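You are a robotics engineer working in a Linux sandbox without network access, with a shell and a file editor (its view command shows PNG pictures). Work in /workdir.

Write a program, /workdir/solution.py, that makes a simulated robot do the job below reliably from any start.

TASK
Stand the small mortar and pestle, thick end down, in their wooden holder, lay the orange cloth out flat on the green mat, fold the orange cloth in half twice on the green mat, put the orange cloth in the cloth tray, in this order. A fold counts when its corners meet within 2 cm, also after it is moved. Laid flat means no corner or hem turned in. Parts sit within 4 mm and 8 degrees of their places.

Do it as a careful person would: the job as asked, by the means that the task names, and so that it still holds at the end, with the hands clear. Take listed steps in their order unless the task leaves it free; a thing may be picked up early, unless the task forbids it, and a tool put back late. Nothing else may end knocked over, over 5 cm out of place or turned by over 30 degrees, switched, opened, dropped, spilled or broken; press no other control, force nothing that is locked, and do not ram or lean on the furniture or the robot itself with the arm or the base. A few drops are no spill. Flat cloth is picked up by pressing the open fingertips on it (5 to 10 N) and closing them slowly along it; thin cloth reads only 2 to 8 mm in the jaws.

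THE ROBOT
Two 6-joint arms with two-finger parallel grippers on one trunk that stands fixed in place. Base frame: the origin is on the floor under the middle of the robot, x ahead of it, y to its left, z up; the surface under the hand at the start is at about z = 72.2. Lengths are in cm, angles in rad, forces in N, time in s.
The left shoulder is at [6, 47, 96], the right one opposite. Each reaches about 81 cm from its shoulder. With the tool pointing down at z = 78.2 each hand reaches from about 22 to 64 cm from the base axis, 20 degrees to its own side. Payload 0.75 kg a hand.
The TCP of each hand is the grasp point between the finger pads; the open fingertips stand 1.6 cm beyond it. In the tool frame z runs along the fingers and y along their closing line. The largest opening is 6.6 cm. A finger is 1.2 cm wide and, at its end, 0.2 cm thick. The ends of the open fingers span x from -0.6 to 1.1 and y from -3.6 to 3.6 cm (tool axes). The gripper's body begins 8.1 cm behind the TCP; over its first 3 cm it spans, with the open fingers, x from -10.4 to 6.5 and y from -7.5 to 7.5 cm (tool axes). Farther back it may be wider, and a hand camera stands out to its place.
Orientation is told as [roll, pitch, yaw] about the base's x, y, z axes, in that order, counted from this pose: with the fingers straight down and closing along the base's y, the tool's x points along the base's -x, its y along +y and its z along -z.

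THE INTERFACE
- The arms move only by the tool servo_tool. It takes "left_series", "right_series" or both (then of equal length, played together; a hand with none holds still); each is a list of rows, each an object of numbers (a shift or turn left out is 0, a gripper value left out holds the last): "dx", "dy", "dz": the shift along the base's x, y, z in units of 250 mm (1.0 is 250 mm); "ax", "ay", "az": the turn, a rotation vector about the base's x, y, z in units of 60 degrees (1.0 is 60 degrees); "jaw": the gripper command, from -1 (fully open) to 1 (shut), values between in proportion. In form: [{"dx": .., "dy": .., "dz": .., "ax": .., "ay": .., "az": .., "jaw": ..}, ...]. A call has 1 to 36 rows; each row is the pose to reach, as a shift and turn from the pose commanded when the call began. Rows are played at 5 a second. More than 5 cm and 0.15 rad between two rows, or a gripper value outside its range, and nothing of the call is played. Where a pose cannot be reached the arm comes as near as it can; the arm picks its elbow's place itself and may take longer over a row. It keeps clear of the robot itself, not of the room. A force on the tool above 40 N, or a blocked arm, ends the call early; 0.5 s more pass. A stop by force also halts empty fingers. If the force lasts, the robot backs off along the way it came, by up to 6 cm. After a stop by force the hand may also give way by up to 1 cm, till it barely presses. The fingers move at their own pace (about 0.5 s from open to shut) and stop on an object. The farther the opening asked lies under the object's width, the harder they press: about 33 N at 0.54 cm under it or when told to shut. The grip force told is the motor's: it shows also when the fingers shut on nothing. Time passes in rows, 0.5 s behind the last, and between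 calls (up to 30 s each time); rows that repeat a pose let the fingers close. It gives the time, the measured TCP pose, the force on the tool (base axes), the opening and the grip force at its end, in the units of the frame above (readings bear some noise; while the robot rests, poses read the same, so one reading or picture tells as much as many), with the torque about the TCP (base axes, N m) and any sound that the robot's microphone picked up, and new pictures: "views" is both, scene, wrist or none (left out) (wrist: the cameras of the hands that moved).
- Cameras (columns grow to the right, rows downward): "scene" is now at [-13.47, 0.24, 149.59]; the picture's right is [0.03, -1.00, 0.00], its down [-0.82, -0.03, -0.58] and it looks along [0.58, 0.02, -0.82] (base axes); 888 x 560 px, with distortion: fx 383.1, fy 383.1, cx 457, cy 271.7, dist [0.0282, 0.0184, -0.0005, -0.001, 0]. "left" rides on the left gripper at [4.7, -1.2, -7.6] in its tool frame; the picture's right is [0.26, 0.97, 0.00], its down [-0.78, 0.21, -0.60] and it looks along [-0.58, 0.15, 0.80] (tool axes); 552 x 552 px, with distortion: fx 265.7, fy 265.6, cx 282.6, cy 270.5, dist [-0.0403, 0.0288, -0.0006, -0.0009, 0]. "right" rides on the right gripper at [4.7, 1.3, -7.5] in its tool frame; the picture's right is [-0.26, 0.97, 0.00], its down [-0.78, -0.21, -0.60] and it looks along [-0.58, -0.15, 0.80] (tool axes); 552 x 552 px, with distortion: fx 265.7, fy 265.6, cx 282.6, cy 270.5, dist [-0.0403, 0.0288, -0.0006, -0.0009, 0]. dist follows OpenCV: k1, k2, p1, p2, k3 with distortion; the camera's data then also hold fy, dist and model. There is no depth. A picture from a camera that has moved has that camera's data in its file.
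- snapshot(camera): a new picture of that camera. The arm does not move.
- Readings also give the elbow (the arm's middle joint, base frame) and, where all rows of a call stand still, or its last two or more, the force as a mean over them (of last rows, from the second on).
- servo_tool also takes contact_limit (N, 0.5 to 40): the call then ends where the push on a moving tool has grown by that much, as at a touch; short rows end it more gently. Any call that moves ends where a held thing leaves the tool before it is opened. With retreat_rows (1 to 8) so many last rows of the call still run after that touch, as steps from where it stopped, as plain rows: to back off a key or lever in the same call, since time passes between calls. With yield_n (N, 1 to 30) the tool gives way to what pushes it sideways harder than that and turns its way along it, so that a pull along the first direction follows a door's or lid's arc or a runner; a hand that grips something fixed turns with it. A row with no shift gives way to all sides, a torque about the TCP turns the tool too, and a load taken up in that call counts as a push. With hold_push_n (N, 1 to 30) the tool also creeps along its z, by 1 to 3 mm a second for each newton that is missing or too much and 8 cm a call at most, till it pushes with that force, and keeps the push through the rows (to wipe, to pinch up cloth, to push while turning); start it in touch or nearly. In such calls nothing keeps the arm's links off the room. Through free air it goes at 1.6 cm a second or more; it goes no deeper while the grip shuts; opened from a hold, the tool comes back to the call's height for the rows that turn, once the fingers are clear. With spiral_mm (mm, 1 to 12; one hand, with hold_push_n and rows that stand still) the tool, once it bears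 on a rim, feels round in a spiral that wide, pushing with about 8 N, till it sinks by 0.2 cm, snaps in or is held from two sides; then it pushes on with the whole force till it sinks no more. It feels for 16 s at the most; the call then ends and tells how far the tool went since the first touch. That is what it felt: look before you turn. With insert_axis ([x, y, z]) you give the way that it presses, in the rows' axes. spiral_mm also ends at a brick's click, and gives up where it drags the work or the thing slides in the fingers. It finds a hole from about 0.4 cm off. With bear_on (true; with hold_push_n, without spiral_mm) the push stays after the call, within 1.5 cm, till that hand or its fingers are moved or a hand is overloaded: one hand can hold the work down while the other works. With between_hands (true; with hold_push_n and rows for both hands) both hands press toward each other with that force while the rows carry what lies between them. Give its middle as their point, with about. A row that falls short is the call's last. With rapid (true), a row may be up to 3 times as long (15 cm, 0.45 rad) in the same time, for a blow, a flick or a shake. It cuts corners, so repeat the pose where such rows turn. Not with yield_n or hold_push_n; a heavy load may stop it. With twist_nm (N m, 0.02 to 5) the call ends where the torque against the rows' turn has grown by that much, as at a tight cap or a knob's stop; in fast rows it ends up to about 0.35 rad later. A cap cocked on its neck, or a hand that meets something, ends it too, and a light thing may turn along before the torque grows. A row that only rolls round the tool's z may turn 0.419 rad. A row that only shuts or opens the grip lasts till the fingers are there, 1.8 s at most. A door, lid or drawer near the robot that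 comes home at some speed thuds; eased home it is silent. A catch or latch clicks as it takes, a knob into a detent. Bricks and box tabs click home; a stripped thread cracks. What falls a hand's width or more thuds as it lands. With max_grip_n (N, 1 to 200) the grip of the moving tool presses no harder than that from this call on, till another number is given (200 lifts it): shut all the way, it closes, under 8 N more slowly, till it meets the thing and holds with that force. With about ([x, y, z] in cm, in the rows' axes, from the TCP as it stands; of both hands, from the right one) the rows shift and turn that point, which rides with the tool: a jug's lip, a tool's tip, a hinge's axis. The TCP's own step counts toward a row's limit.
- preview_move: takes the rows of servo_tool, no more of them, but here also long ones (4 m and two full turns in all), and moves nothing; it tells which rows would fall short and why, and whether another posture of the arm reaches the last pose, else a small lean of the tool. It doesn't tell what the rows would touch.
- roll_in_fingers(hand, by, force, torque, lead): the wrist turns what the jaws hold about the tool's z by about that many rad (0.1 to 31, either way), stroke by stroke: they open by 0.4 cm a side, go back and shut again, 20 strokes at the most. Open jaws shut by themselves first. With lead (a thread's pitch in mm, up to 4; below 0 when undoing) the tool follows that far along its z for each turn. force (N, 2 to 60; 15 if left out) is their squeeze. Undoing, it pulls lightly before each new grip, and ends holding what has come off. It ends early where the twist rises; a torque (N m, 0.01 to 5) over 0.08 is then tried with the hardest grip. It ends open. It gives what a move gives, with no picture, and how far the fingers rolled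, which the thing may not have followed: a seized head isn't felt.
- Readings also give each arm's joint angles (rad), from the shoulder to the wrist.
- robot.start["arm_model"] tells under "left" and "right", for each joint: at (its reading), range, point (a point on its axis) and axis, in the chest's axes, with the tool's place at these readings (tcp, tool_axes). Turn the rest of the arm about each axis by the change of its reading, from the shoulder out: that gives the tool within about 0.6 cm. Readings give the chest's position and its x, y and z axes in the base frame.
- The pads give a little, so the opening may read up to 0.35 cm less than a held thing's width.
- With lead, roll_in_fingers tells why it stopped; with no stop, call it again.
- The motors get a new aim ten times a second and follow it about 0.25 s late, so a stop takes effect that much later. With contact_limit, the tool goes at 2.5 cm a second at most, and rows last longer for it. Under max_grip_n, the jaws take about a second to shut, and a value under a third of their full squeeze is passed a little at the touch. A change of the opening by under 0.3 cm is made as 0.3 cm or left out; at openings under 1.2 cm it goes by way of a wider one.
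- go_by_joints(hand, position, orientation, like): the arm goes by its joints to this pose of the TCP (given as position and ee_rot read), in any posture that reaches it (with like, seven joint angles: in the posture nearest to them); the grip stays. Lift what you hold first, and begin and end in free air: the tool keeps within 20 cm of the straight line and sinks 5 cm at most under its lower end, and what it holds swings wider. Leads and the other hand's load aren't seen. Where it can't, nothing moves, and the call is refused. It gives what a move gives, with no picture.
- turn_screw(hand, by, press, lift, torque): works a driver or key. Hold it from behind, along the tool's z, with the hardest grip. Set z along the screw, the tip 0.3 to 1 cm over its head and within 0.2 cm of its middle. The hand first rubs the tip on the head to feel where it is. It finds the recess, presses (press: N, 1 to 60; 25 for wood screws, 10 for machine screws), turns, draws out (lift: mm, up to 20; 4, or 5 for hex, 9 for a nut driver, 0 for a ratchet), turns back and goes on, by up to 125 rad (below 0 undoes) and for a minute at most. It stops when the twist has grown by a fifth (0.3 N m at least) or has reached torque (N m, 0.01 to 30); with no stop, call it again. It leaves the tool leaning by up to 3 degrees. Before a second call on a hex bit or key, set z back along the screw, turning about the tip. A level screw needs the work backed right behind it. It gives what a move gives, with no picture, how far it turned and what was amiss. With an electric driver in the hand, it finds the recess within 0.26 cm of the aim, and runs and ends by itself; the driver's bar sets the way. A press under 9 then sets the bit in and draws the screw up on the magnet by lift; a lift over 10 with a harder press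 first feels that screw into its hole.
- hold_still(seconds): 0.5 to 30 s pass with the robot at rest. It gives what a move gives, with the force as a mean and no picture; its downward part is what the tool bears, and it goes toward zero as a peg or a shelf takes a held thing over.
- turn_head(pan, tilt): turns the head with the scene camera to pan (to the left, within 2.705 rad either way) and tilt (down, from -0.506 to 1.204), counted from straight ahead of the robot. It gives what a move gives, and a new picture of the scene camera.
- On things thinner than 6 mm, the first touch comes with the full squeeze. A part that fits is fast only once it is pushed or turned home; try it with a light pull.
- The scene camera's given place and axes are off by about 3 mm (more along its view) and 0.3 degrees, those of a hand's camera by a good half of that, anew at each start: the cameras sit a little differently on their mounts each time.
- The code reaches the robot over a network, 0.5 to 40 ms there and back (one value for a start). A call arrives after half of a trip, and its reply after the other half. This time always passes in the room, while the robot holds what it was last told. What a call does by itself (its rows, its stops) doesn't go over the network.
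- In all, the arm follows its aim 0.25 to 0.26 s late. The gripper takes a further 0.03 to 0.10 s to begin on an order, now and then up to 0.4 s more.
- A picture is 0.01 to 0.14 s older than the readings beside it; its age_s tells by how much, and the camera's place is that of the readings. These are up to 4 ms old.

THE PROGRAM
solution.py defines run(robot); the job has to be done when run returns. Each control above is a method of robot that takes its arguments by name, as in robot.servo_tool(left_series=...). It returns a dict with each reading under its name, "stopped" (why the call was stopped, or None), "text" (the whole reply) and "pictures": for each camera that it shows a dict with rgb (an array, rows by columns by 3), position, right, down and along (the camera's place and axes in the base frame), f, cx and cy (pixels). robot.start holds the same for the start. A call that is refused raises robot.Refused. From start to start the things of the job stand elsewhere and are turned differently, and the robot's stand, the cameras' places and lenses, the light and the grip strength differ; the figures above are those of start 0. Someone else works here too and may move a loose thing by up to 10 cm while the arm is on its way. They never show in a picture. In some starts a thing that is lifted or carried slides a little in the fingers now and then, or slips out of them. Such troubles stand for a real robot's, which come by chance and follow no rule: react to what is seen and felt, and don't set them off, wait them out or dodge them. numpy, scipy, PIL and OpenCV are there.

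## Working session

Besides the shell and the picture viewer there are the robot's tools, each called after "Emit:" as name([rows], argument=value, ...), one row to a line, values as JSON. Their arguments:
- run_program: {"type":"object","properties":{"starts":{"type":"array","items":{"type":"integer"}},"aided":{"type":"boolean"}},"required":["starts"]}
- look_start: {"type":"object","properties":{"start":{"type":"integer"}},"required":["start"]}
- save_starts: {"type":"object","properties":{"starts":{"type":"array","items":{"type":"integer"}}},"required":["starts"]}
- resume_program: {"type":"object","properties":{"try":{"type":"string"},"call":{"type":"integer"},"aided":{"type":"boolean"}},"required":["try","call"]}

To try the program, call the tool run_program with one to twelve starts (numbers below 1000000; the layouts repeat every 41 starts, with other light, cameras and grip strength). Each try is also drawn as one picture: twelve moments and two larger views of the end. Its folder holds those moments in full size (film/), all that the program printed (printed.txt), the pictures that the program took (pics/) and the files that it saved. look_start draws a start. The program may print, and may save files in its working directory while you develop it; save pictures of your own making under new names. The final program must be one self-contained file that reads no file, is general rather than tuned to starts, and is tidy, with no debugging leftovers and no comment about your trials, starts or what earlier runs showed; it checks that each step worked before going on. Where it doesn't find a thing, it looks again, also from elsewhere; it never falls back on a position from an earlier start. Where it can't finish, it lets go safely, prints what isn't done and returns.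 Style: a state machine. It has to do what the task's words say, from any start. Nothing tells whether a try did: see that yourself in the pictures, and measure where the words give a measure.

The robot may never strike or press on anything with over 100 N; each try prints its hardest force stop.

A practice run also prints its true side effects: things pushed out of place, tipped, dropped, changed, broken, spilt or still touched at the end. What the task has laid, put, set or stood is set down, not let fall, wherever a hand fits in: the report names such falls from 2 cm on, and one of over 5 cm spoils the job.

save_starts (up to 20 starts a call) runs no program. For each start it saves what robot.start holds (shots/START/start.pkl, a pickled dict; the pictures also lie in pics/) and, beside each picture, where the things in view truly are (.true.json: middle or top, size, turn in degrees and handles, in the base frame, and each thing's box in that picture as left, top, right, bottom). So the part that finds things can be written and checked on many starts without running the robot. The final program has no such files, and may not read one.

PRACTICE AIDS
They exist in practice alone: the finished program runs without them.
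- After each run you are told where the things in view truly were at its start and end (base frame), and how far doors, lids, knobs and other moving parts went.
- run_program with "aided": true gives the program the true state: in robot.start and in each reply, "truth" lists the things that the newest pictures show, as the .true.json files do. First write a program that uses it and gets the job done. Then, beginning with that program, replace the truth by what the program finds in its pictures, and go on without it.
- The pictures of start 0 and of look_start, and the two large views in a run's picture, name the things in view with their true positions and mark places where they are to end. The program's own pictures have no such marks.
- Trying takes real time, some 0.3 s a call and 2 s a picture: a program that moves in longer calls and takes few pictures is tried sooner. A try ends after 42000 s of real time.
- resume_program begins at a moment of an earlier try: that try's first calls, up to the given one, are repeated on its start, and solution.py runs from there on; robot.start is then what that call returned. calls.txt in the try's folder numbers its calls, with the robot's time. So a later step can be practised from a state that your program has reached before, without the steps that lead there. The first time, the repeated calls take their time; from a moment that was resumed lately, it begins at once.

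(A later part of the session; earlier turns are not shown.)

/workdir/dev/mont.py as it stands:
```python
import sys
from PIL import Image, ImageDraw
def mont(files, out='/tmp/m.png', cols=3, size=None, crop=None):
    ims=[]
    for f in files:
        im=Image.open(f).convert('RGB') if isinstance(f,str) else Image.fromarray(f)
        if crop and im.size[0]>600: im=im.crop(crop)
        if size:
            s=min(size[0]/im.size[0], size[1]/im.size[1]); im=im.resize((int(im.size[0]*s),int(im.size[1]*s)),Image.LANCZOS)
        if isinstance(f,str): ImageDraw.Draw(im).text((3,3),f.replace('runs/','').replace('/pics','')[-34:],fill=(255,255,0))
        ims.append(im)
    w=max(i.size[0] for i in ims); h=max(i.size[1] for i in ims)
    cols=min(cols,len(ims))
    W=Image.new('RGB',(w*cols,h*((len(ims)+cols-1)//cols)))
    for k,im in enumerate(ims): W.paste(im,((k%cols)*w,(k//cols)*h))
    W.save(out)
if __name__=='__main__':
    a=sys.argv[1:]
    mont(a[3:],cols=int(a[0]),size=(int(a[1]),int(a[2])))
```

Emit:
run_program(starts=[30,31,32,33,34,35,36,37,38,39,40])

```text
start 30: the program ran to its end; ended at 652 s after 425 calls; force stops 1, the hardest at 40 N; side effects: none; picture: runs/121_start30/film.png
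truly, at the start (base frame, cm): small cream mortar middle [32.0, 38.1, 73.7], turned -70.0 degrees; small cream pestle middle [25.8, 31.8, 75.5], turned -95.0 degrees; orange cloth middle [43.2, 44.8, 73.9], its own corners [[48.1, 41.0, 72.1], [39.8, 36.2, 72.1], [41.4, 41.1, 78.1], [49.0, 55.8, 72.2]], 24% lying open; green mat top [41.5, 8.0, 72.2], turned -90.0 degrees; cloth tray top [45.0, -24.5, 72.4], turned -90.0 degrees; wooden mortar holder middle [28.0, -23.5, 73.7], turned -90.0 degrees; cloth tray middle [45.0, -24.5, 73.2], turned -90.0 degrees
truly, at the end (base frame, cm): small cream mortar middle [28.1, -19.1, 74.5], turned -100.0 degrees; small cream pestle middle [28.0, -28.0, 76.3], turned -93.0 degrees; orange cloth middle [44.2, -25.9, 72.8], its own corners [[36.0, -19.1, 73.3], [36.0, -19.0, 72.7], [36.3, -18.8, 72.8], [36.7, -18.6, 73.3]], 26% lying open; green mat top [41.5, 8.0, 72.2], turned -90.0 degrees; cloth tray top [45.0, -24.5, 72.4], turned -90.0 degrees; wooden mortar holder middle [28.1, -23.3, 73.7], turned -90.0 degrees; cloth tray middle [45.0, -24.5, 73.2], turned -90.0 degrees

start 31: the program ran to its end; ended at 3545 s after 1961 calls; force stops 0; side effects: none; picture: runs/121_start31/film.png
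truly, at the start (base frame, cm): small cream mortar middle [24.2, 25.2, 73.7], turned -94.0 degrees; small cream pestle middle [24.2, 33.7, 75.5], turned -9.0 degrees; orange cloth middle [43.1, 30.3, 73.8], its own corners [[48.1, 27.1, 72.1], [38.5, 19.7, 72.1], [49.6, 23.0, 75.7], [48.5, 42.6, 72.1]], 25% lying open; green mat top [36.5, -7.0, 72.2], turned -90.0 degrees; cloth tray top [40.0, -39.5, 72.4], turned -90.0 degrees; cloth tray middle [40.0, -39.5, 73.2], turned -90.0 degrees; wooden mortar holder middle [23.0, -38.5, 73.7], turned -90.0 degrees; leaflet middle [71.1, -4.0, 85.3], turned 90.0 degrees
truly, at the end (base frame, cm): small cream mortar middle [22.9, -34.4, 74.5], turned -93.0 degrees; small cream pestle middle [22.9, -43.4, 76.3], turned -8.0 degrees; orange cloth middle [39.6, -39.4, 72.9], its own corners [[31.4, -32.6, 72.6], [31.5, -32.3, 72.7], [32.5, -32.0, 73.5], [32.0, -33.1, 73.7]], 26% lying open; green mat top [36.5, -7.0, 72.2], turned -90.0 degrees; cloth tray top [40.0, -39.5, 72.4], turned -90.0 degrees; wooden mortar holder middle [22.9, -38.6, 73.7], turned -91.0 degrees; cloth tray middle [40.0, -39.5, 73.2], turned -90.0 degrees

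start 32: the program ran to its end; ended at 577 s after 392 calls; force stops 0; side effects: none; picture: runs/121_start32/film.png
truly, at the start (base frame, cm): small cream mortar middle [30.2, 35.4, 73.7], turned -101.0 degrees; small cream pestle middle [24.1, 36.6, 75.5], turned -171.0 degrees; orange cloth middle [48.6, 37.9, 74.2], its own corners [[53.8, 34.4, 72.1], [45.6, 28.9, 72.1], [55.1, 31.6, 77.2], [51.5, 51.1, 72.1]], 27% lying open; green mat top [41.5, 3.0, 72.2], turned -90.0 degrees; cloth tray top [45.0, -29.5, 72.4], turned -90.0 degrees; wooden mortar holder middle [28.0, -28.5, 73.7], turned -90.0 degrees; cloth tray middle [45.0, -29.5, 73.2], turned -90.0 degrees
truly, at the end (base frame, cm): small cream mortar middle [28.0, -24.4, 74.5], turned -101.0 degrees; small cream pestle middle [27.9, -33.4, 76.3], turned -172.0 degrees; orange cloth middle [44.1, -30.5, 72.8], its own corners [[35.5, -24.2, 73.1], [35.3, -24.4, 72.7], [36.2, -24.1, 72.7], [35.7, -23.6, 72.8]], 26% lying open; green mat top [41.5, 3.0, 72.2], turned -90.0 degrees; cloth tray top [45.0, -29.5, 72.4], turned -90.0 degrees; wooden mortar holder middle [28.0, -28.5, 73.7], turned -90.0 degrees; cloth tray middle [45.0, -29.5, 73.2], turned -90.0 degrees

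start 33: the program ran to its end; ended at 1603 s after 922 calls; force stops 0; side effects: none; picture: runs/121_start33/film.png
truly, at the start (base frame, cm): small cream mortar middle [27.3, 35.5, 73.7], turned -90.0 degrees; small cream pestle middle [46.1, 32.5, 75.5], turned 59.0 degrees; orange cloth middle [47.0, 46.0, 74.1], its own corners [[52.9, 42.7, 72.1], [44.8, 37.5, 72.1], [45.7, 57.4, 72.6], [46.2, 57.8, 72.1]], 22% lying open; green mat top [41.5, 8.0, 72.2], turned -90.0 degrees; cloth tray top [45.0, -24.5, 72.4], turned -90.0 degrees; wooden mortar holder middle [28.0, -23.5, 73.7], turned -90.0 degrees; cloth tray middle [45.0, -24.5, 73.2], turned -90.0 degrees
truly, at the end (base frame, cm): small cream mortar middle [27.9, -19.0, 74.5], turned -90.0 degrees; small cream pestle middle [27.9, -28.1, 76.3], turned 119.0 degrees; orange cloth middle [45.5, -26.4, 72.8], its own corners [[36.3, -21.3, 73.8], [36.6, -21.1, 72.7], [36.5, -21.0, 72.9], [36.3, -20.6, 73.1]], 25% lying open; green mat top [41.5, 8.0, 72.2], turned -90.0 degrees; cloth tray top [45.0, -24.5, 72.4], turned -90.0 degrees; wooden mortar holder middle [28.0, -23.3, 73.7], turned -90.0 degrees; cloth tray middle [45.0, -24.5, 73.2], turned -90.0 degrees

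start 34: the program ran to its end; ended at 2544 s after 1407 calls; force stops 0; side effects: none; picture: runs/121_start34/film.png
truly, at the start (base frame, cm): small cream mortar middle [25.9, 22.1, 73.7], turned -93.0 degrees; small cream pestle middle [28.9, 32.4, 75.5], turned -117.0 degrees; orange cloth middle [39.7, 24.6, 73.8], its own corners [[45.6, 21.1, 72.3], [37.1, 17.5, 72.1], [45.8, 20.4, 78.8], [42.4, 37.7, 72.2]], 26% lying open; green mat top [36.5, -7.0, 72.2], turned -90.0 degrees; cloth tray top [40.0, -39.5, 72.4], turned -90.0 degrees; leaflet middle [71.1, -4.0, 85.3], turned 90.0 degrees; cloth tray middle [40.0, -39.5, 73.2], turned -90.0 degrees; wooden mortar holder middle [23.0, -38.5, 73.7], turned -90.0 degrees
truly, at the end (base frame, cm): small cream mortar middle [22.8, -34.4, 74.5], turned -91.0 degrees; small cream pestle middle [22.8, -43.5, 76.3], turned -142.0 degrees; orange cloth middle [39.3, -40.4, 72.8], its own corners [[31.1, -33.7, 74.0], [30.7, -34.5, 72.5], [30.9, -34.4, 73.1], [31.1, -33.4, 73.8]], 26% lying open; green mat top [36.5, -7.0, 72.2], turned -90.0 degrees; cloth tray top [40.0, -39.5, 72.4], turned -90.0 degrees; wooden mortar holder middle [22.8, -38.6, 73.7], turned -90.0 degrees; cloth tray middle [40.0, -39.5, 73.2], turned -90.0 degrees

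start 35: the program ran to its end; ended at 743 s after 474 calls; force stops 0; side effects: none; picture: runs/121_start35/film.png
truly, at the start (base frame, cm): small cream mortar middle [26.2, 20.8, 73.7], turned -69.0 degrees; small cream pestle middle [24.1, 38.5, 75.5], turned 118.0 degrees; orange cloth middle [39.6, 28.0, 74.4], its own corners [[40.7, 25.8, 72.6], [36.1, 20.2, 72.1], [40.9, 31.7, 77.6], [46.0, 39.5, 72.2]], 21% lying open; green mat top [36.5, -7.0, 72.2], turned -90.0 degrees; cloth tray top [40.0, -39.5, 72.4], turned -90.0 degrees; wooden mortar holder middle [23.0, -38.5, 73.7], turned -90.0 degrees; cloth tray middle [40.0, -39.5, 73.2], turned -90.0 degrees
truly, at the end (base frame, cm): small cream mortar middle [23.0, -34.5, 74.5], turned -64.0 degrees; small cream pestle middle [23.0, -43.5, 76.3], turned 119.0 degrees; orange cloth middle [40.6, -39.9, 72.8], its own corners [[33.0, -32.5, 72.9], [32.6, -32.9, 72.9], [33.0, -32.7, 73.3], [33.1, -32.1, 73.1]], 26% lying open; green mat top [36.5, -7.0, 72.2], turned -90.0 degrees; cloth tray top [40.0, -39.5, 72.4], turned -90.0 degrees; wooden mortar holder middle [23.1, -38.6, 73.7], turned -90.0 degrees; cloth tray middle [40.0, -39.5, 73.2], turned -90.0 degrees

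start 36: the program ran to its end; ended at 784 s after 496 calls; force stops 0; side effects: none; picture: runs/121_start36/film.png
truly, at the start (base frame, cm): small cream mortar middle [26.7, 35.0, 73.7], turned -95.0 degrees; small cream pestle middle [34.2, 34.6, 75.5], turned -42.0 degrees; orange cloth middle [42.3, 45.2, 74.2], its own corners [[48.1, 41.4, 72.2], [40.2, 37.6, 72.1], [43.4, 49.6, 76.8], [43.9, 58.5, 72.1]], 24% lying open; green mat top [41.5, 8.0, 72.2], turned -90.0 degrees; cloth tray top [45.0, -24.5, 72.4], turned -90.0 degrees; wooden mortar holder middle [28.0, -23.5, 73.7], turned -90.0 degrees; cloth tray middle [45.0, -24.5, 73.2], turned -90.0 degrees
truly, at the end (base frame, cm): small cream mortar middle [28.1, -19.0, 74.5], turned -88.0 degrees; small cream pestle middle [28.2, -28.0, 76.3], turned -41.0 degrees; orange cloth middle [44.8, -25.8, 72.8], its own corners [[36.5, -19.4, 73.2], [36.7, -18.8, 72.6], [36.6, -19.1, 72.6], [36.8, -19.0, 72.5]], 26% lying open; green mat top [41.5, 8.0, 72.2], turned -90.0 degrees; cloth tray top [45.0, -24.5, 72.4], turned -90.0 degrees; wooden mortar holder middle [28.2, -23.2, 73.7], turned -90.0 degrees; cloth tray middle [45.0, -24.5, 73.2], turned -90.0 degrees

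start 37: the program ran to its end; ended at 2699 s after 1485 calls; force stops 0; side effects: none; picture: runs/121_start37/film.png
truly, at the start (base frame, cm): small cream mortar middle [25.7, 33.6, 73.7], turned -65.0 degrees; small cream pestle middle [23.5, 51.9, 75.5], turned -164.0 degrees; orange cloth middle [46.5, 43.6, 74.2], its own corners [[51.8, 39.7, 72.1], [43.2, 34.8, 72.2], [55.6, 39.2, 75.6], [48.3, 57.2, 72.1]], 26% lying open; green mat top [41.5, 8.0, 72.2], turned -90.0 degrees; cloth tray top [45.0, -24.5, 72.4], turned -90.0 degrees; wooden mortar holder middle [28.0, -23.5, 73.7], turned -90.0 degrees; cloth tray middle [45.0, -24.5, 73.2], turned -90.0 degrees
truly, at the end (base frame, cm): small cream mortar middle [28.0, -19.1, 74.5], turned -62.0 degrees; small cream pestle middle [28.0, -28.0, 76.3], turned -164.0 degrees; orange cloth middle [44.5, -26.0, 72.8], its own corners [[35.9, -20.0, 73.2], [36.0, -19.4, 72.7], [36.5, -19.7, 72.7], [36.0, -19.5, 72.5]], 26% lying open; green mat top [41.5, 8.0, 72.2], turned -90.0 degrees; cloth tray top [45.0, -24.5, 72.4], turned -90.0 degrees; wooden mortar holder middle [28.0, -23.2, 73.7], turned -90.0 degrees; cloth tray middle [45.0, -24.5, 73.2], turned -90.0 degrees

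start 38: the program ran to its end; ended at 712 s after 446 calls; force stops 0; side effects: none; picture: runs/121_start38/film.png
truly, at the start (base frame, cm): small cream mortar middle [23.2, 24.3, 73.7], turned 180.0 degrees; small cream pestle middle [25.6, 35.4, 75.5], turned 127.0 degrees; orange cloth middle [42.6, 29.0, 74.7], its own corners [[49.3, 28.0, 72.1], [44.1, 19.2, 73.1], [38.4, 27.2, 73.0], [40.3, 42.3, 72.1]], 17% lying open; green mat top [36.5, -7.0, 72.2], turned -90.0 degrees; cloth tray top [40.0, -39.5, 72.4], turned -90.0 degrees; leaflet middle [71.1, -4.0, 85.3], turned 90.0 degrees; cloth tray middle [40.0, -39.5, 73.2], turned -90.0 degrees; wooden mortar holder middle [23.0, -38.5, 73.7], turned -90.0 degrees
truly, at the end (base frame, cm): small cream mortar middle [23.0, -34.5, 74.5], turned -180.0 degrees; small cream pestle middle [23.1, -43.3, 76.3], turned 126.0 degrees; orange cloth middle [40.0, -39.4, 72.8], its own corners [[31.8, -32.0, 72.7], [32.0, -33.2, 73.6], [32.3, -32.8, 73.2], [32.4, -32.1, 73.4]], 26% lying open; green mat top [36.5, -7.0, 72.2], turned -90.0 degrees; cloth tray top [40.0, -39.5, 72.4], turned -90.0 degrees; wooden mortar holder middle [23.0, -38.6, 73.7], turned -90.0 degrees; cloth tray middle [40.0, -39.5, 73.2], turned -90.0 degrees

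start 39: the program ran to its end; ended at 1024 s after 626 calls; force stops 0; side effects: none; picture: runs/121_start39/film.png
truly, at the start (base frame, cm): small cream mortar middle [30.2, 36.2, 73.7], turned -97.0 degrees; small cream pestle middle [25.0, 46.1, 75.5], turned -79.0 degrees; orange cloth middle [46.4, 42.4, 74.2], its own corners [[49.5, 42.8, 72.9], [44.3, 35.5, 72.1], [44.6, 46.0, 75.2], [48.6, 55.1, 72.1]], 21% lying open; green mat top [41.5, 8.0, 72.2], turned -90.0 degrees; cloth tray top [45.0, -24.5, 72.4], turned -90.0 degrees; wooden mortar holder middle [28.0, -23.5, 73.7], turned -90.0 degrees; cloth tray middle [45.0, -24.5, 73.2], turned -90.0 degrees
truly, at the end (base frame, cm): small cream mortar middle [28.2, -19.3, 74.5], turned -93.0 degrees; small cream pestle middle [27.9, -28.4, 76.3], turned -82.0 degrees; orange cloth middle [46.1, -23.8, 72.8], its own corners [[38.7, -17.1, 73.1], [39.2, -15.9, 73.9], [38.7, -16.0, 72.6], [38.8, -15.8, 72.5]], 27% lying open; green mat top [41.5, 8.0, 72.2], turned -90.0 degrees; cloth tray top [45.0, -24.5, 72.4], turned -90.0 degrees; wooden mortar holder middle [28.1, -23.6, 73.7], turned -91.0 degrees; cloth tray middle [45.0, -24.5, 73.2], turned -90.0 degrees

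start 40: the program ran to its end; ended at 2080 s after 1177 calls; force stops 0; side effects: none; picture: runs/121_start40/film.png
truly, at the start (base frame, cm): small cream mortar middle [24.9, 25.1, 73.7], turned -92.0 degrees; small cream pestle middle [24.2, 17.9, 75.5], turned -122.0 degrees; orange cloth middle [39.6, 26.7, 74.0], its own corners [[45.9, 25.7, 72.2], [38.3, 20.0, 72.1], [38.3, 24.1, 77.0], [37.2, 40.0, 72.1]], 23% lying open; green mat top [36.5, -7.0, 72.2], turned -90.0 degrees; cloth tray top [40.0, -39.5, 72.4], turned -90.0 degrees; leaflet middle [71.1, -4.0, 85.3], turned 90.0 degrees; cloth tray middle [40.0, -39.5, 73.2], turned -90.0 degrees; wooden mortar holder middle [23.0, -38.5, 73.7], turned -90.0 degrees
truly, at the end (base frame, cm): small cream mortar middle [23.2, -34.4, 74.5], turned -115.0 degrees; small cream pestle middle [22.9, -43.5, 76.3], turned -122.0 degrees; orange cloth middle [40.1, -40.3, 72.8], its own corners [[32.0, -33.7, 72.6], [31.5, -33.9, 72.5], [31.6, -34.0, 73.4], [31.8, -33.5, 73.4]], 26% lying open; green mat top [36.5, -7.0, 72.2], turned -90.0 degrees; cloth tray top [40.0, -39.5, 72.4], turned -90.0 degrees; wooden mortar holder middle [23.1, -38.6, 73.7], turned -91.0 degrees; cloth tray middle [40.0, -39.5, 73.2], turned -90.0 degrees
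```

```bash
cd /workdir && cmp solution.py dev/solution_v120.py && echo same; wc -l solution.py; for f in runs/121_*/printed.txt; do echo "$f: $(wc -c < $f)"; cat $f; done; cd dev && python3 steps.py 121; cat steps.py
```

```text
same
2421 solution.py
runs/121_start30/printed.txt: 0
runs/121_start31/printed.txt: 0
runs/121_start32/printed.txt: 0
runs/121_start33/printed.txt: 0
runs/121_start34/printed.txt: 0
runs/121_start35/printed.txt: 0
runs/121_start36/printed.txt: 0
runs/121_start37/printed.txt: 0
runs/121_start38/printed.txt: 0
runs/121_start39/printed.txt: 0
runs/121_start40/printed.txt: 0
# steps.py RUN: last flat state, strip, packet and tray of each clean try, from the program's own scene pictures
from vw import *
import json
def view(f):
    d=json.load(open(f[:-3]+'json')); d['rgb']=cv2.imread(f)[...,::-1]; return View(d)
ims=[]
for d in sorted(glob.glob(f'/workdir/runs/{sys.argv[1]}_*'),key=lambda d:int(d.split('start')[-1])):
    fs=sorted(glob.glob(d+'/pics/*_scene.png'),key=lambda f:int(os.path.basename(f).split('_')[0]))
    bench=Bench(find_mat(view(fs[2]))); bench.boxes['holder']=(bench.mat[:2]+(-13.5,-31.5),0,np.array([5,9]),75)
    S=[]
    for f in fs[::-1]:
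        v=view(f); o=cloth_outline(v,bench); a=0 if o is None else area_of(o)/CLOTH_SIDE**2
        S.append((a,v,os.path.basename(f)[:-10],o))
        if a>0.955: break
    S=S[::-1]
    strips=[s for s in S[2:] if 0.44<s[0]<0.56 and np.ptp(s[3][:,1])>28]
    packets=[s for s in S if 0.2<s[0]<0.3]
    for s,c,h in ((S[0],bench.mat[:2],22),(strips[-1],bench.mat[:2],22),(packets[1],packets[1][3].mean(0),12),(S[-1],bench.mat[:2]+(1,-32.5),17)):
        im=np.ascontiguousarray(sample(s[1].rgb,s[1].pixels(grid_round(c,(h,h),h/120,72.3))).transpose(1,0,2)[::-1,::-1])
        cv2.putText(im,f"{d.split('start')[-1]} #{s[2]} {s[0]:.2f}",(2,234),0,0.5,(255,255,0),1); ims.append(im)
mont(ims,cols=8,size=(240,240))
```

View /tmp/m.png

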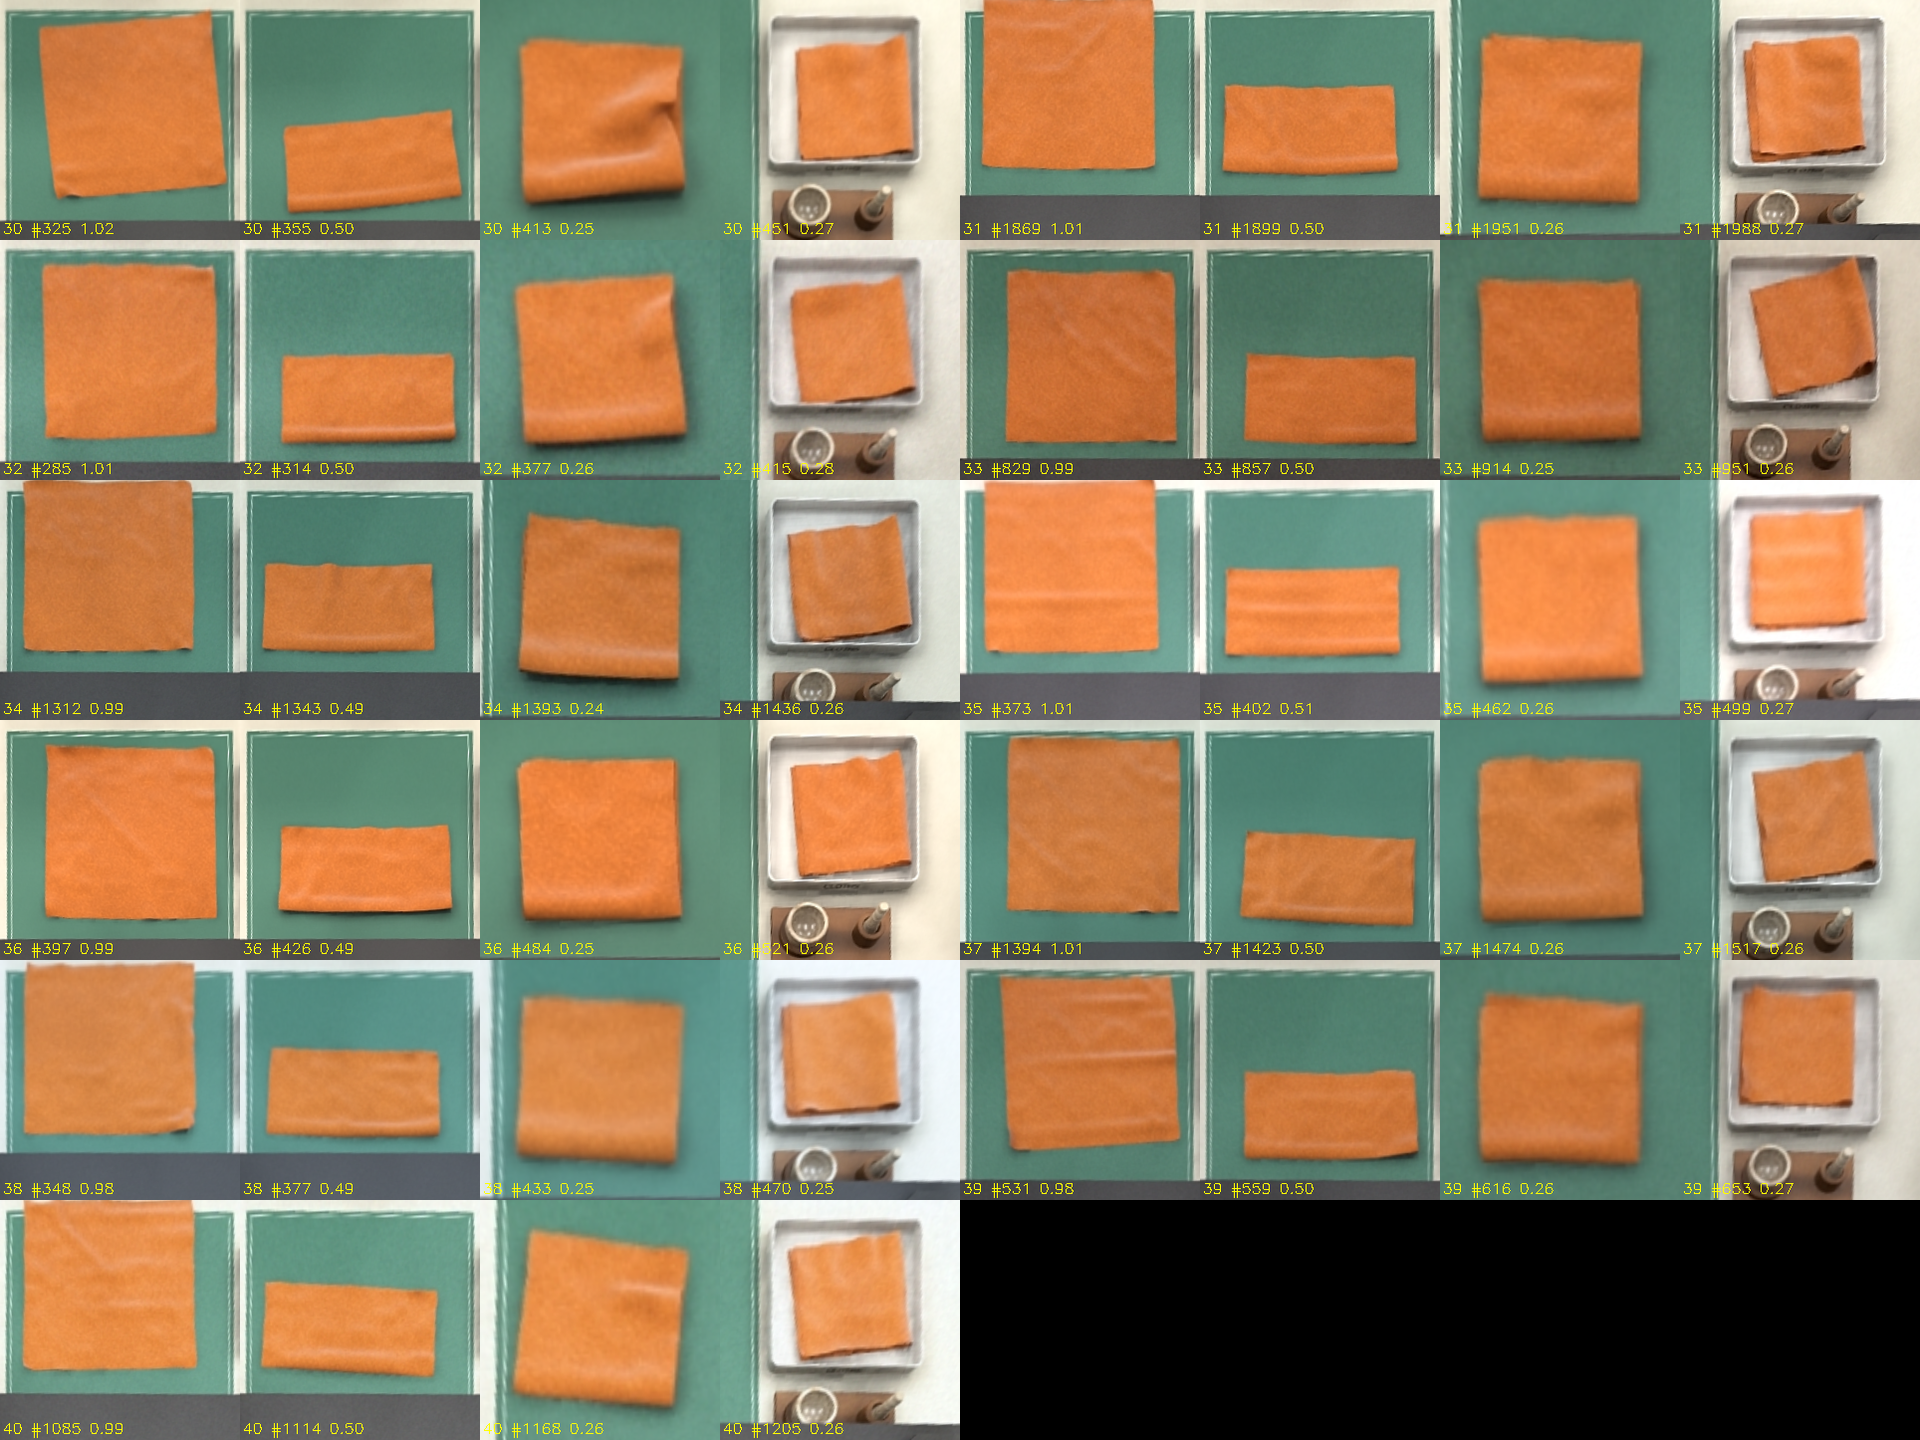

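```bash
cd /workdir && ls runs/121_start30 runs/121_start33; for d in runs/121_*; do echo $d $(wc -l < $d/calls.txt) $(ls $d/pics/*_scene.png | wc -l); done; head -30 runs/121_start33/calls.txt
```

```text
runs/121_start30:
calls.txt
film
film.png
pics
printed.txt
solution.py

runs/121_start33:
calls.txt
film
film.png
pics
printed.txt
solution.py
runs/121_start30 425 28
runs/121_start31 1961 160
runs/121_start32 392 26
runs/121_start33 922 61
runs/121_start34 1407 112
runs/121_start35 474 36
runs/121_start36 496 38
runs/121_start37 1485 114
runs/121_start38 446 32
runs/121_start39 626 45
runs/121_start40 1177 95
1 3.2 s servo_tool
2 4.3 s turn_head
3 4.4 s snapshot
4 7.4 s servo_tool
5 8.4 s hold_still
6 8.4 s snapshot
7 8.5 s snapshot
8 12.5 s servo_tool
9 13.6 s hold_still
10 13.6 s snapshot
11 13.7 s snapshot
12 17.4 s servo_tool
13 18.4 s hold_still
14 18.5 s snapshot
15 18.5 s snapshot
16 21.1 s servo_tool
17 22.2 s hold_still
18 22.2 s snapshot
19 22.3 s snapshot
20 26.3 s servo_tool
21 27.3 s hold_still
22 27.4 s snapshot
23 27.4 s snapshot
24 31.1 s servo_tool
25 32.1 s hold_still
26 32.1 s snapshot
27 32.2 s snapshot
28 36.7 s servo_tool
29 36.8 s snapshot
30 37.0 s snapshot
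```

```bash
cd /workdir && ls src; grep -n "mat" solution.py | grep -v "matmul\|format\|math\|estimate\|as_matrix\|from_matrix\|match" | head -120
```

```text
10_core.py
20_mat.py
30_bench.py
40_pieces.py
45_stand.py
50_cloth.py
60_handle.py
80_job.py
3:The states are the methods of Job, at the end. The arms are first calibrated on the mat's lines. The result of each
154:    """Kinematics of one arm, with the faults that make it differ from its readings."""
474:# ---------------------------------------------------------------- the mat, and calibration on it
485:def find_mat(view):
486:    """Middle and yaw of the mat from its far edge and sides, as the deck may hide its near edge."""
497:def mat_corners(mat, inset):
499:    return mat[:2] + local @ turn([0, 0, mat[2]])[:2, :2].T
503:    """Where the white line lies in a brightness profile across the mat's edge; scale is pixels per cm."""
518:def mat_lines(view, mat):
530:        facing = normal * np.sign(pitch)[:, None] @ turn([0, 0, mat[2]])[:2, :2] @ MAT_NORMALS.T
566:def table_tints(view, mat):
569:    table = grid_round(mat, TABLE_HALF, 1.0, TABLE_Z)
570:    bare = view.pixels(table[np.abs(table[..., 1] - mat[1]) > MAT_HALF[1] + 2])
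576:    """Fits both arms' faults, their cameras' colour casts and the mat's pose to what hand pictures show."""
578:    def __init__(self, rig, mat):
580:        self.mat = self.first_mat = mat
586:        """Notes the mat's lines, the fingertips and the table's tint in a picture just taken."""
588:        lines = mat_lines(view, self.mat)
597:        self.tints[hand].extend(table_tints(view, self.mat))
601:        return self.first_mat + values[:3] * (0.8, 0.8, 0.01), faults
605:        mat, faults = self.unpack(values)
606:        corners = np.column_stack([mat_corners(mat, MAT_LINE_INSET), [MAT_Z] * 4])
621:        """Updates the arms and the mat; returns the typical miss in pixels."""
626:        start = np.r_[(self.mat - self.first_mat) / (0.8, 0.8, 0.01),
629:        self.mat, faults = self.unpack(values)
632:        self.rig.scene_shift = np.r_[self.mat[:2] - self.first_mat[:2], 0]
657:    def __init__(self, mat):
658:        self.mat = mat
659:        self.boxes = {"mat": (mat[:2], mat[2], MAT_HALF, 0.0)}
674:        height = np.where(self.covers("mat", xy, 0), MAT_Z, TABLE_Z)
702:        blocked |= x > self.mat[0] + MAT_HALF[0] + np.where(z < MAT_Z + 4, 4, 6.5) - spare
820:    grid = grid_round(bench.mat[:2] - (0, 28), (22, 26), 0.125, HOLDER_FLOOR)
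836:    grid = grid_round(bench.mat[:2] - (0, 36), (15, 21), 0.25, (TRAY_RIM + TRAY_FLOOR) / 2)
872:    on_mat = bench.covers("mat", plan_of(view, MAT_Z), -1.2)
875:    stone = np.where(on_mat, np.interp(tint, (-0.22, -0.05), (0, 1)), np.interp(cream, (0.3, 0.7), (0, 1)))
1139:    """How orange each pixel is: below zero on the mat, about zero on grey, and -1 where it is as dark as a finger."""
1149:    middle, half, step = (bench.mat[:2] + (1, 7), (26, 53), 0.2) if around is None else (around, (8, 8), 0.1)
1151:    mask = sample(warmth(view), view.pixels(grid)) > np.where(bench.covers("mat", grid, -1.5), 0.15, 0.52)
1728:    furthest = bench.mat[0] + MAT_HALF[0] + 1 - norm(outline - middle).max()
1824:        """Finds the mat and calibrates both arms on it."""
1830:            mat = find_mat(rig.look("scene"))
1831:            if mat is not None:
1834:            raise Trouble("the mat is not in sight")
1835:        calibration = Calibration(rig, mat)
1840:                    xy = x, mat[1] / 2 + y * SIDE[hand]
1847:            raise Trouble("the hands' pictures of the mat do not agree")
1848:        self.bench = Bench(calibration.mat)
1859:                travel(rig, {camera: pose(self.bench.mat[:2] + station[::-1], 96, -0.26 * SIDE[camera])})
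1894:        for least_score, xy in product((0.42, 0.3), last + list(self.bench.mat[:2] + SEARCH_STATIONS)):
1934:        """Stands the piece on the mat between the hands; a fallen pestle may have to be turned there first."""
1998:        """The y on which the cloth is laid and folded: on the mat, and near the robot's middle."""
1999:        return np.clip(0.0, self.bench.mat[1] - 2, self.bench.mat[1] + 2)
2029:                return self.centre_on_mat
2055:        """Hangs the cloth from one hand and draws it out to the left across the mat, so that a corner trails."""
2059:        start = np.array([36.0, max(self.bench.mat[1] - 17, -13.0)])
2110:        """Hangs the cloth from both hands and lays it ahead on the mat; one that turns out short is laid nearer."""
2127:        lane = max(np.clip(-12, bench.mat[1] - 15, bench.mat[1] - 11) + half_width, 9 - half_width)
2129:        start = np.array([max(21.0, bench.mat[0] - MAT_HALF[0] + 1), lane])
2134:        end_x = min(bench.mat[0] + MAT_HALF[0], NEAR_HEM_X + CLOTH_SIDE) - OVERHANG - 0.5
2173:    def centre_on_mat(self):
2174:        """Makes sure that all of the flat cloth lies on the mat."""
2176:        if self.bench.covers("mat", corners, -0.3).all():
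2179:        far = self.bench.mat[0] + MAT_HALF[0] - 1.3
2183:        return self.centre_on_mat
2231:        corners = self.line_up(NEAR_END_X + np.clip(self.bench.mat[0] - 38, 0, 1), 0.0, (0.5, 1.3))
```

```bash
cd /workdir && cat dev/vw.py; cat dev/b; ls dev | head -100; wc -l src/*.py
```

```text
import sys,pickle,glob,os
sys.path.insert(0,'/workdir/dev')
from sol import *
import sol
from mont import mont
np.set_printoptions(precision=2, suppress=True, linewidth=200)
def load(f):
    d=pickle.load(open(f,'rb')); v=View.__new__(View); v.__dict__.update(d)
    v.rgb=np.ascontiguousarray(cv2.imdecode(d['rgb'],1)[...,::-1]); v.name=f.split('runs/')[-1].replace('/v/',' ').replace('.pkl','').replace('start','s'); return v
def views(run,pat='*'): return [load(f) for f in sorted(glob.glob(f'/workdir/runs/{run}/v/{pat}.pkl'))]
def thing(v,name): return next((t for t in (v.truth or []) if name in t['name']),None)
def pt(u): return tuple(int(round(float(a))) for a in np.clip(u,-5000,5000))
def shown(v,im=None,mark=True):
    im=v.rgb.copy() if im is None else im
    t=thing(v,'orange cloth')
    if t and mark:
        for i,u in enumerate(v.pixels(t['own_corners'])): cv2.circle(im,pt(u),2 if v.tool is None else 4,[(255,0,0),(0,0,255),(255,255,255),(255,0,255)][i],1)
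    if v.tool is None:
        c=v.pixels([40,0,84]); r=v.focal[0]*0.42
        im=cv2.getRectSubPix(im,(int(2*r),int(2*r)),tuple(map(float,c))); im=cv2.resize(im,(552,552),interpolation=cv2.INTER_CUBIC)
    cv2.putText(im,v.name,(4,540),0,0.7,(255,255,0),2); return im
class _U(pickle.Unpickler):
    def persistent_load(s,k): return None if k in('SPY','NOTHING') else getattr(sol,k)
def ck(run,n): return _U(open(glob.glob(f'/workdir/runs/{run}/ck/{n:03d}.pkl')[0],'rb')).load()
if __name__=='__main__':
    cols,size=int(sys.argv[1]),int(sys.argv[2])
    vs=[v for a in sys.argv[3:] for v in views(*a.split(':'))]
    mont([shown(v) for v in vs],cols=cols,size=(size,size))
#!/bin/bash
cd /workdir; dev/build.sh dev/xcloth.py dev/xjob.py dev/xpiece.py dev/e34.py dev/e37.py "$@"
a1.py
a2.py
a3.py
a4.py
a5.py
a6.py
b
build.sh
c1.py
e1.py
e10.py
e11.py
e12.py
e13.py
e14.py
e15.py
e16.py
e17.py
e18.py
e19.py
e2.py
e20.py
e21.py
e22.py
e23.py
e24.py
e25.py
e26.py
e27.py
e28.py
e29.py
e3.py
e30.py
e31.py
e32.py
e33.py
e34.py
e35.py
e36.py
e37.py
e38.py
e39.py
e4.py
e40.py
e5.py
e6.py
e7.py
e8.py
e9.py
ends.py
f1.py
f10.py
f11.py
f12.py
f13.py
f14.py
f2.py
f3.py
f4.py
f5.py
f6.py
f7.py
f8.py
f9.py
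flat.py
g1.py
g2.py
geo.py
h1.py
h2.py
harness.py
lg
lib0.py
mont.py
names.py
ocol.py
old_60_v3.py
old_80_v3.py
put.py
seq.py
side.py
sol.py
solution_v120.py
src_v083
src_v085
src_v101
src_v102
src_v109
src_v110
src_v120
steps.py
sub.py
t.py
t1.py
t2.py
t3.py
t4.py
t5.py
t6.py
t7.py
   418 src/10_core.py
   217 src/20_mat.py
   104 src/30_bench.py
   240 src/40_pieces.py
   153 src/45_stand.py
   216 src/50_cloth.py
   423 src/60_handle.py
   650 src/80_job.py
  2421 total
```

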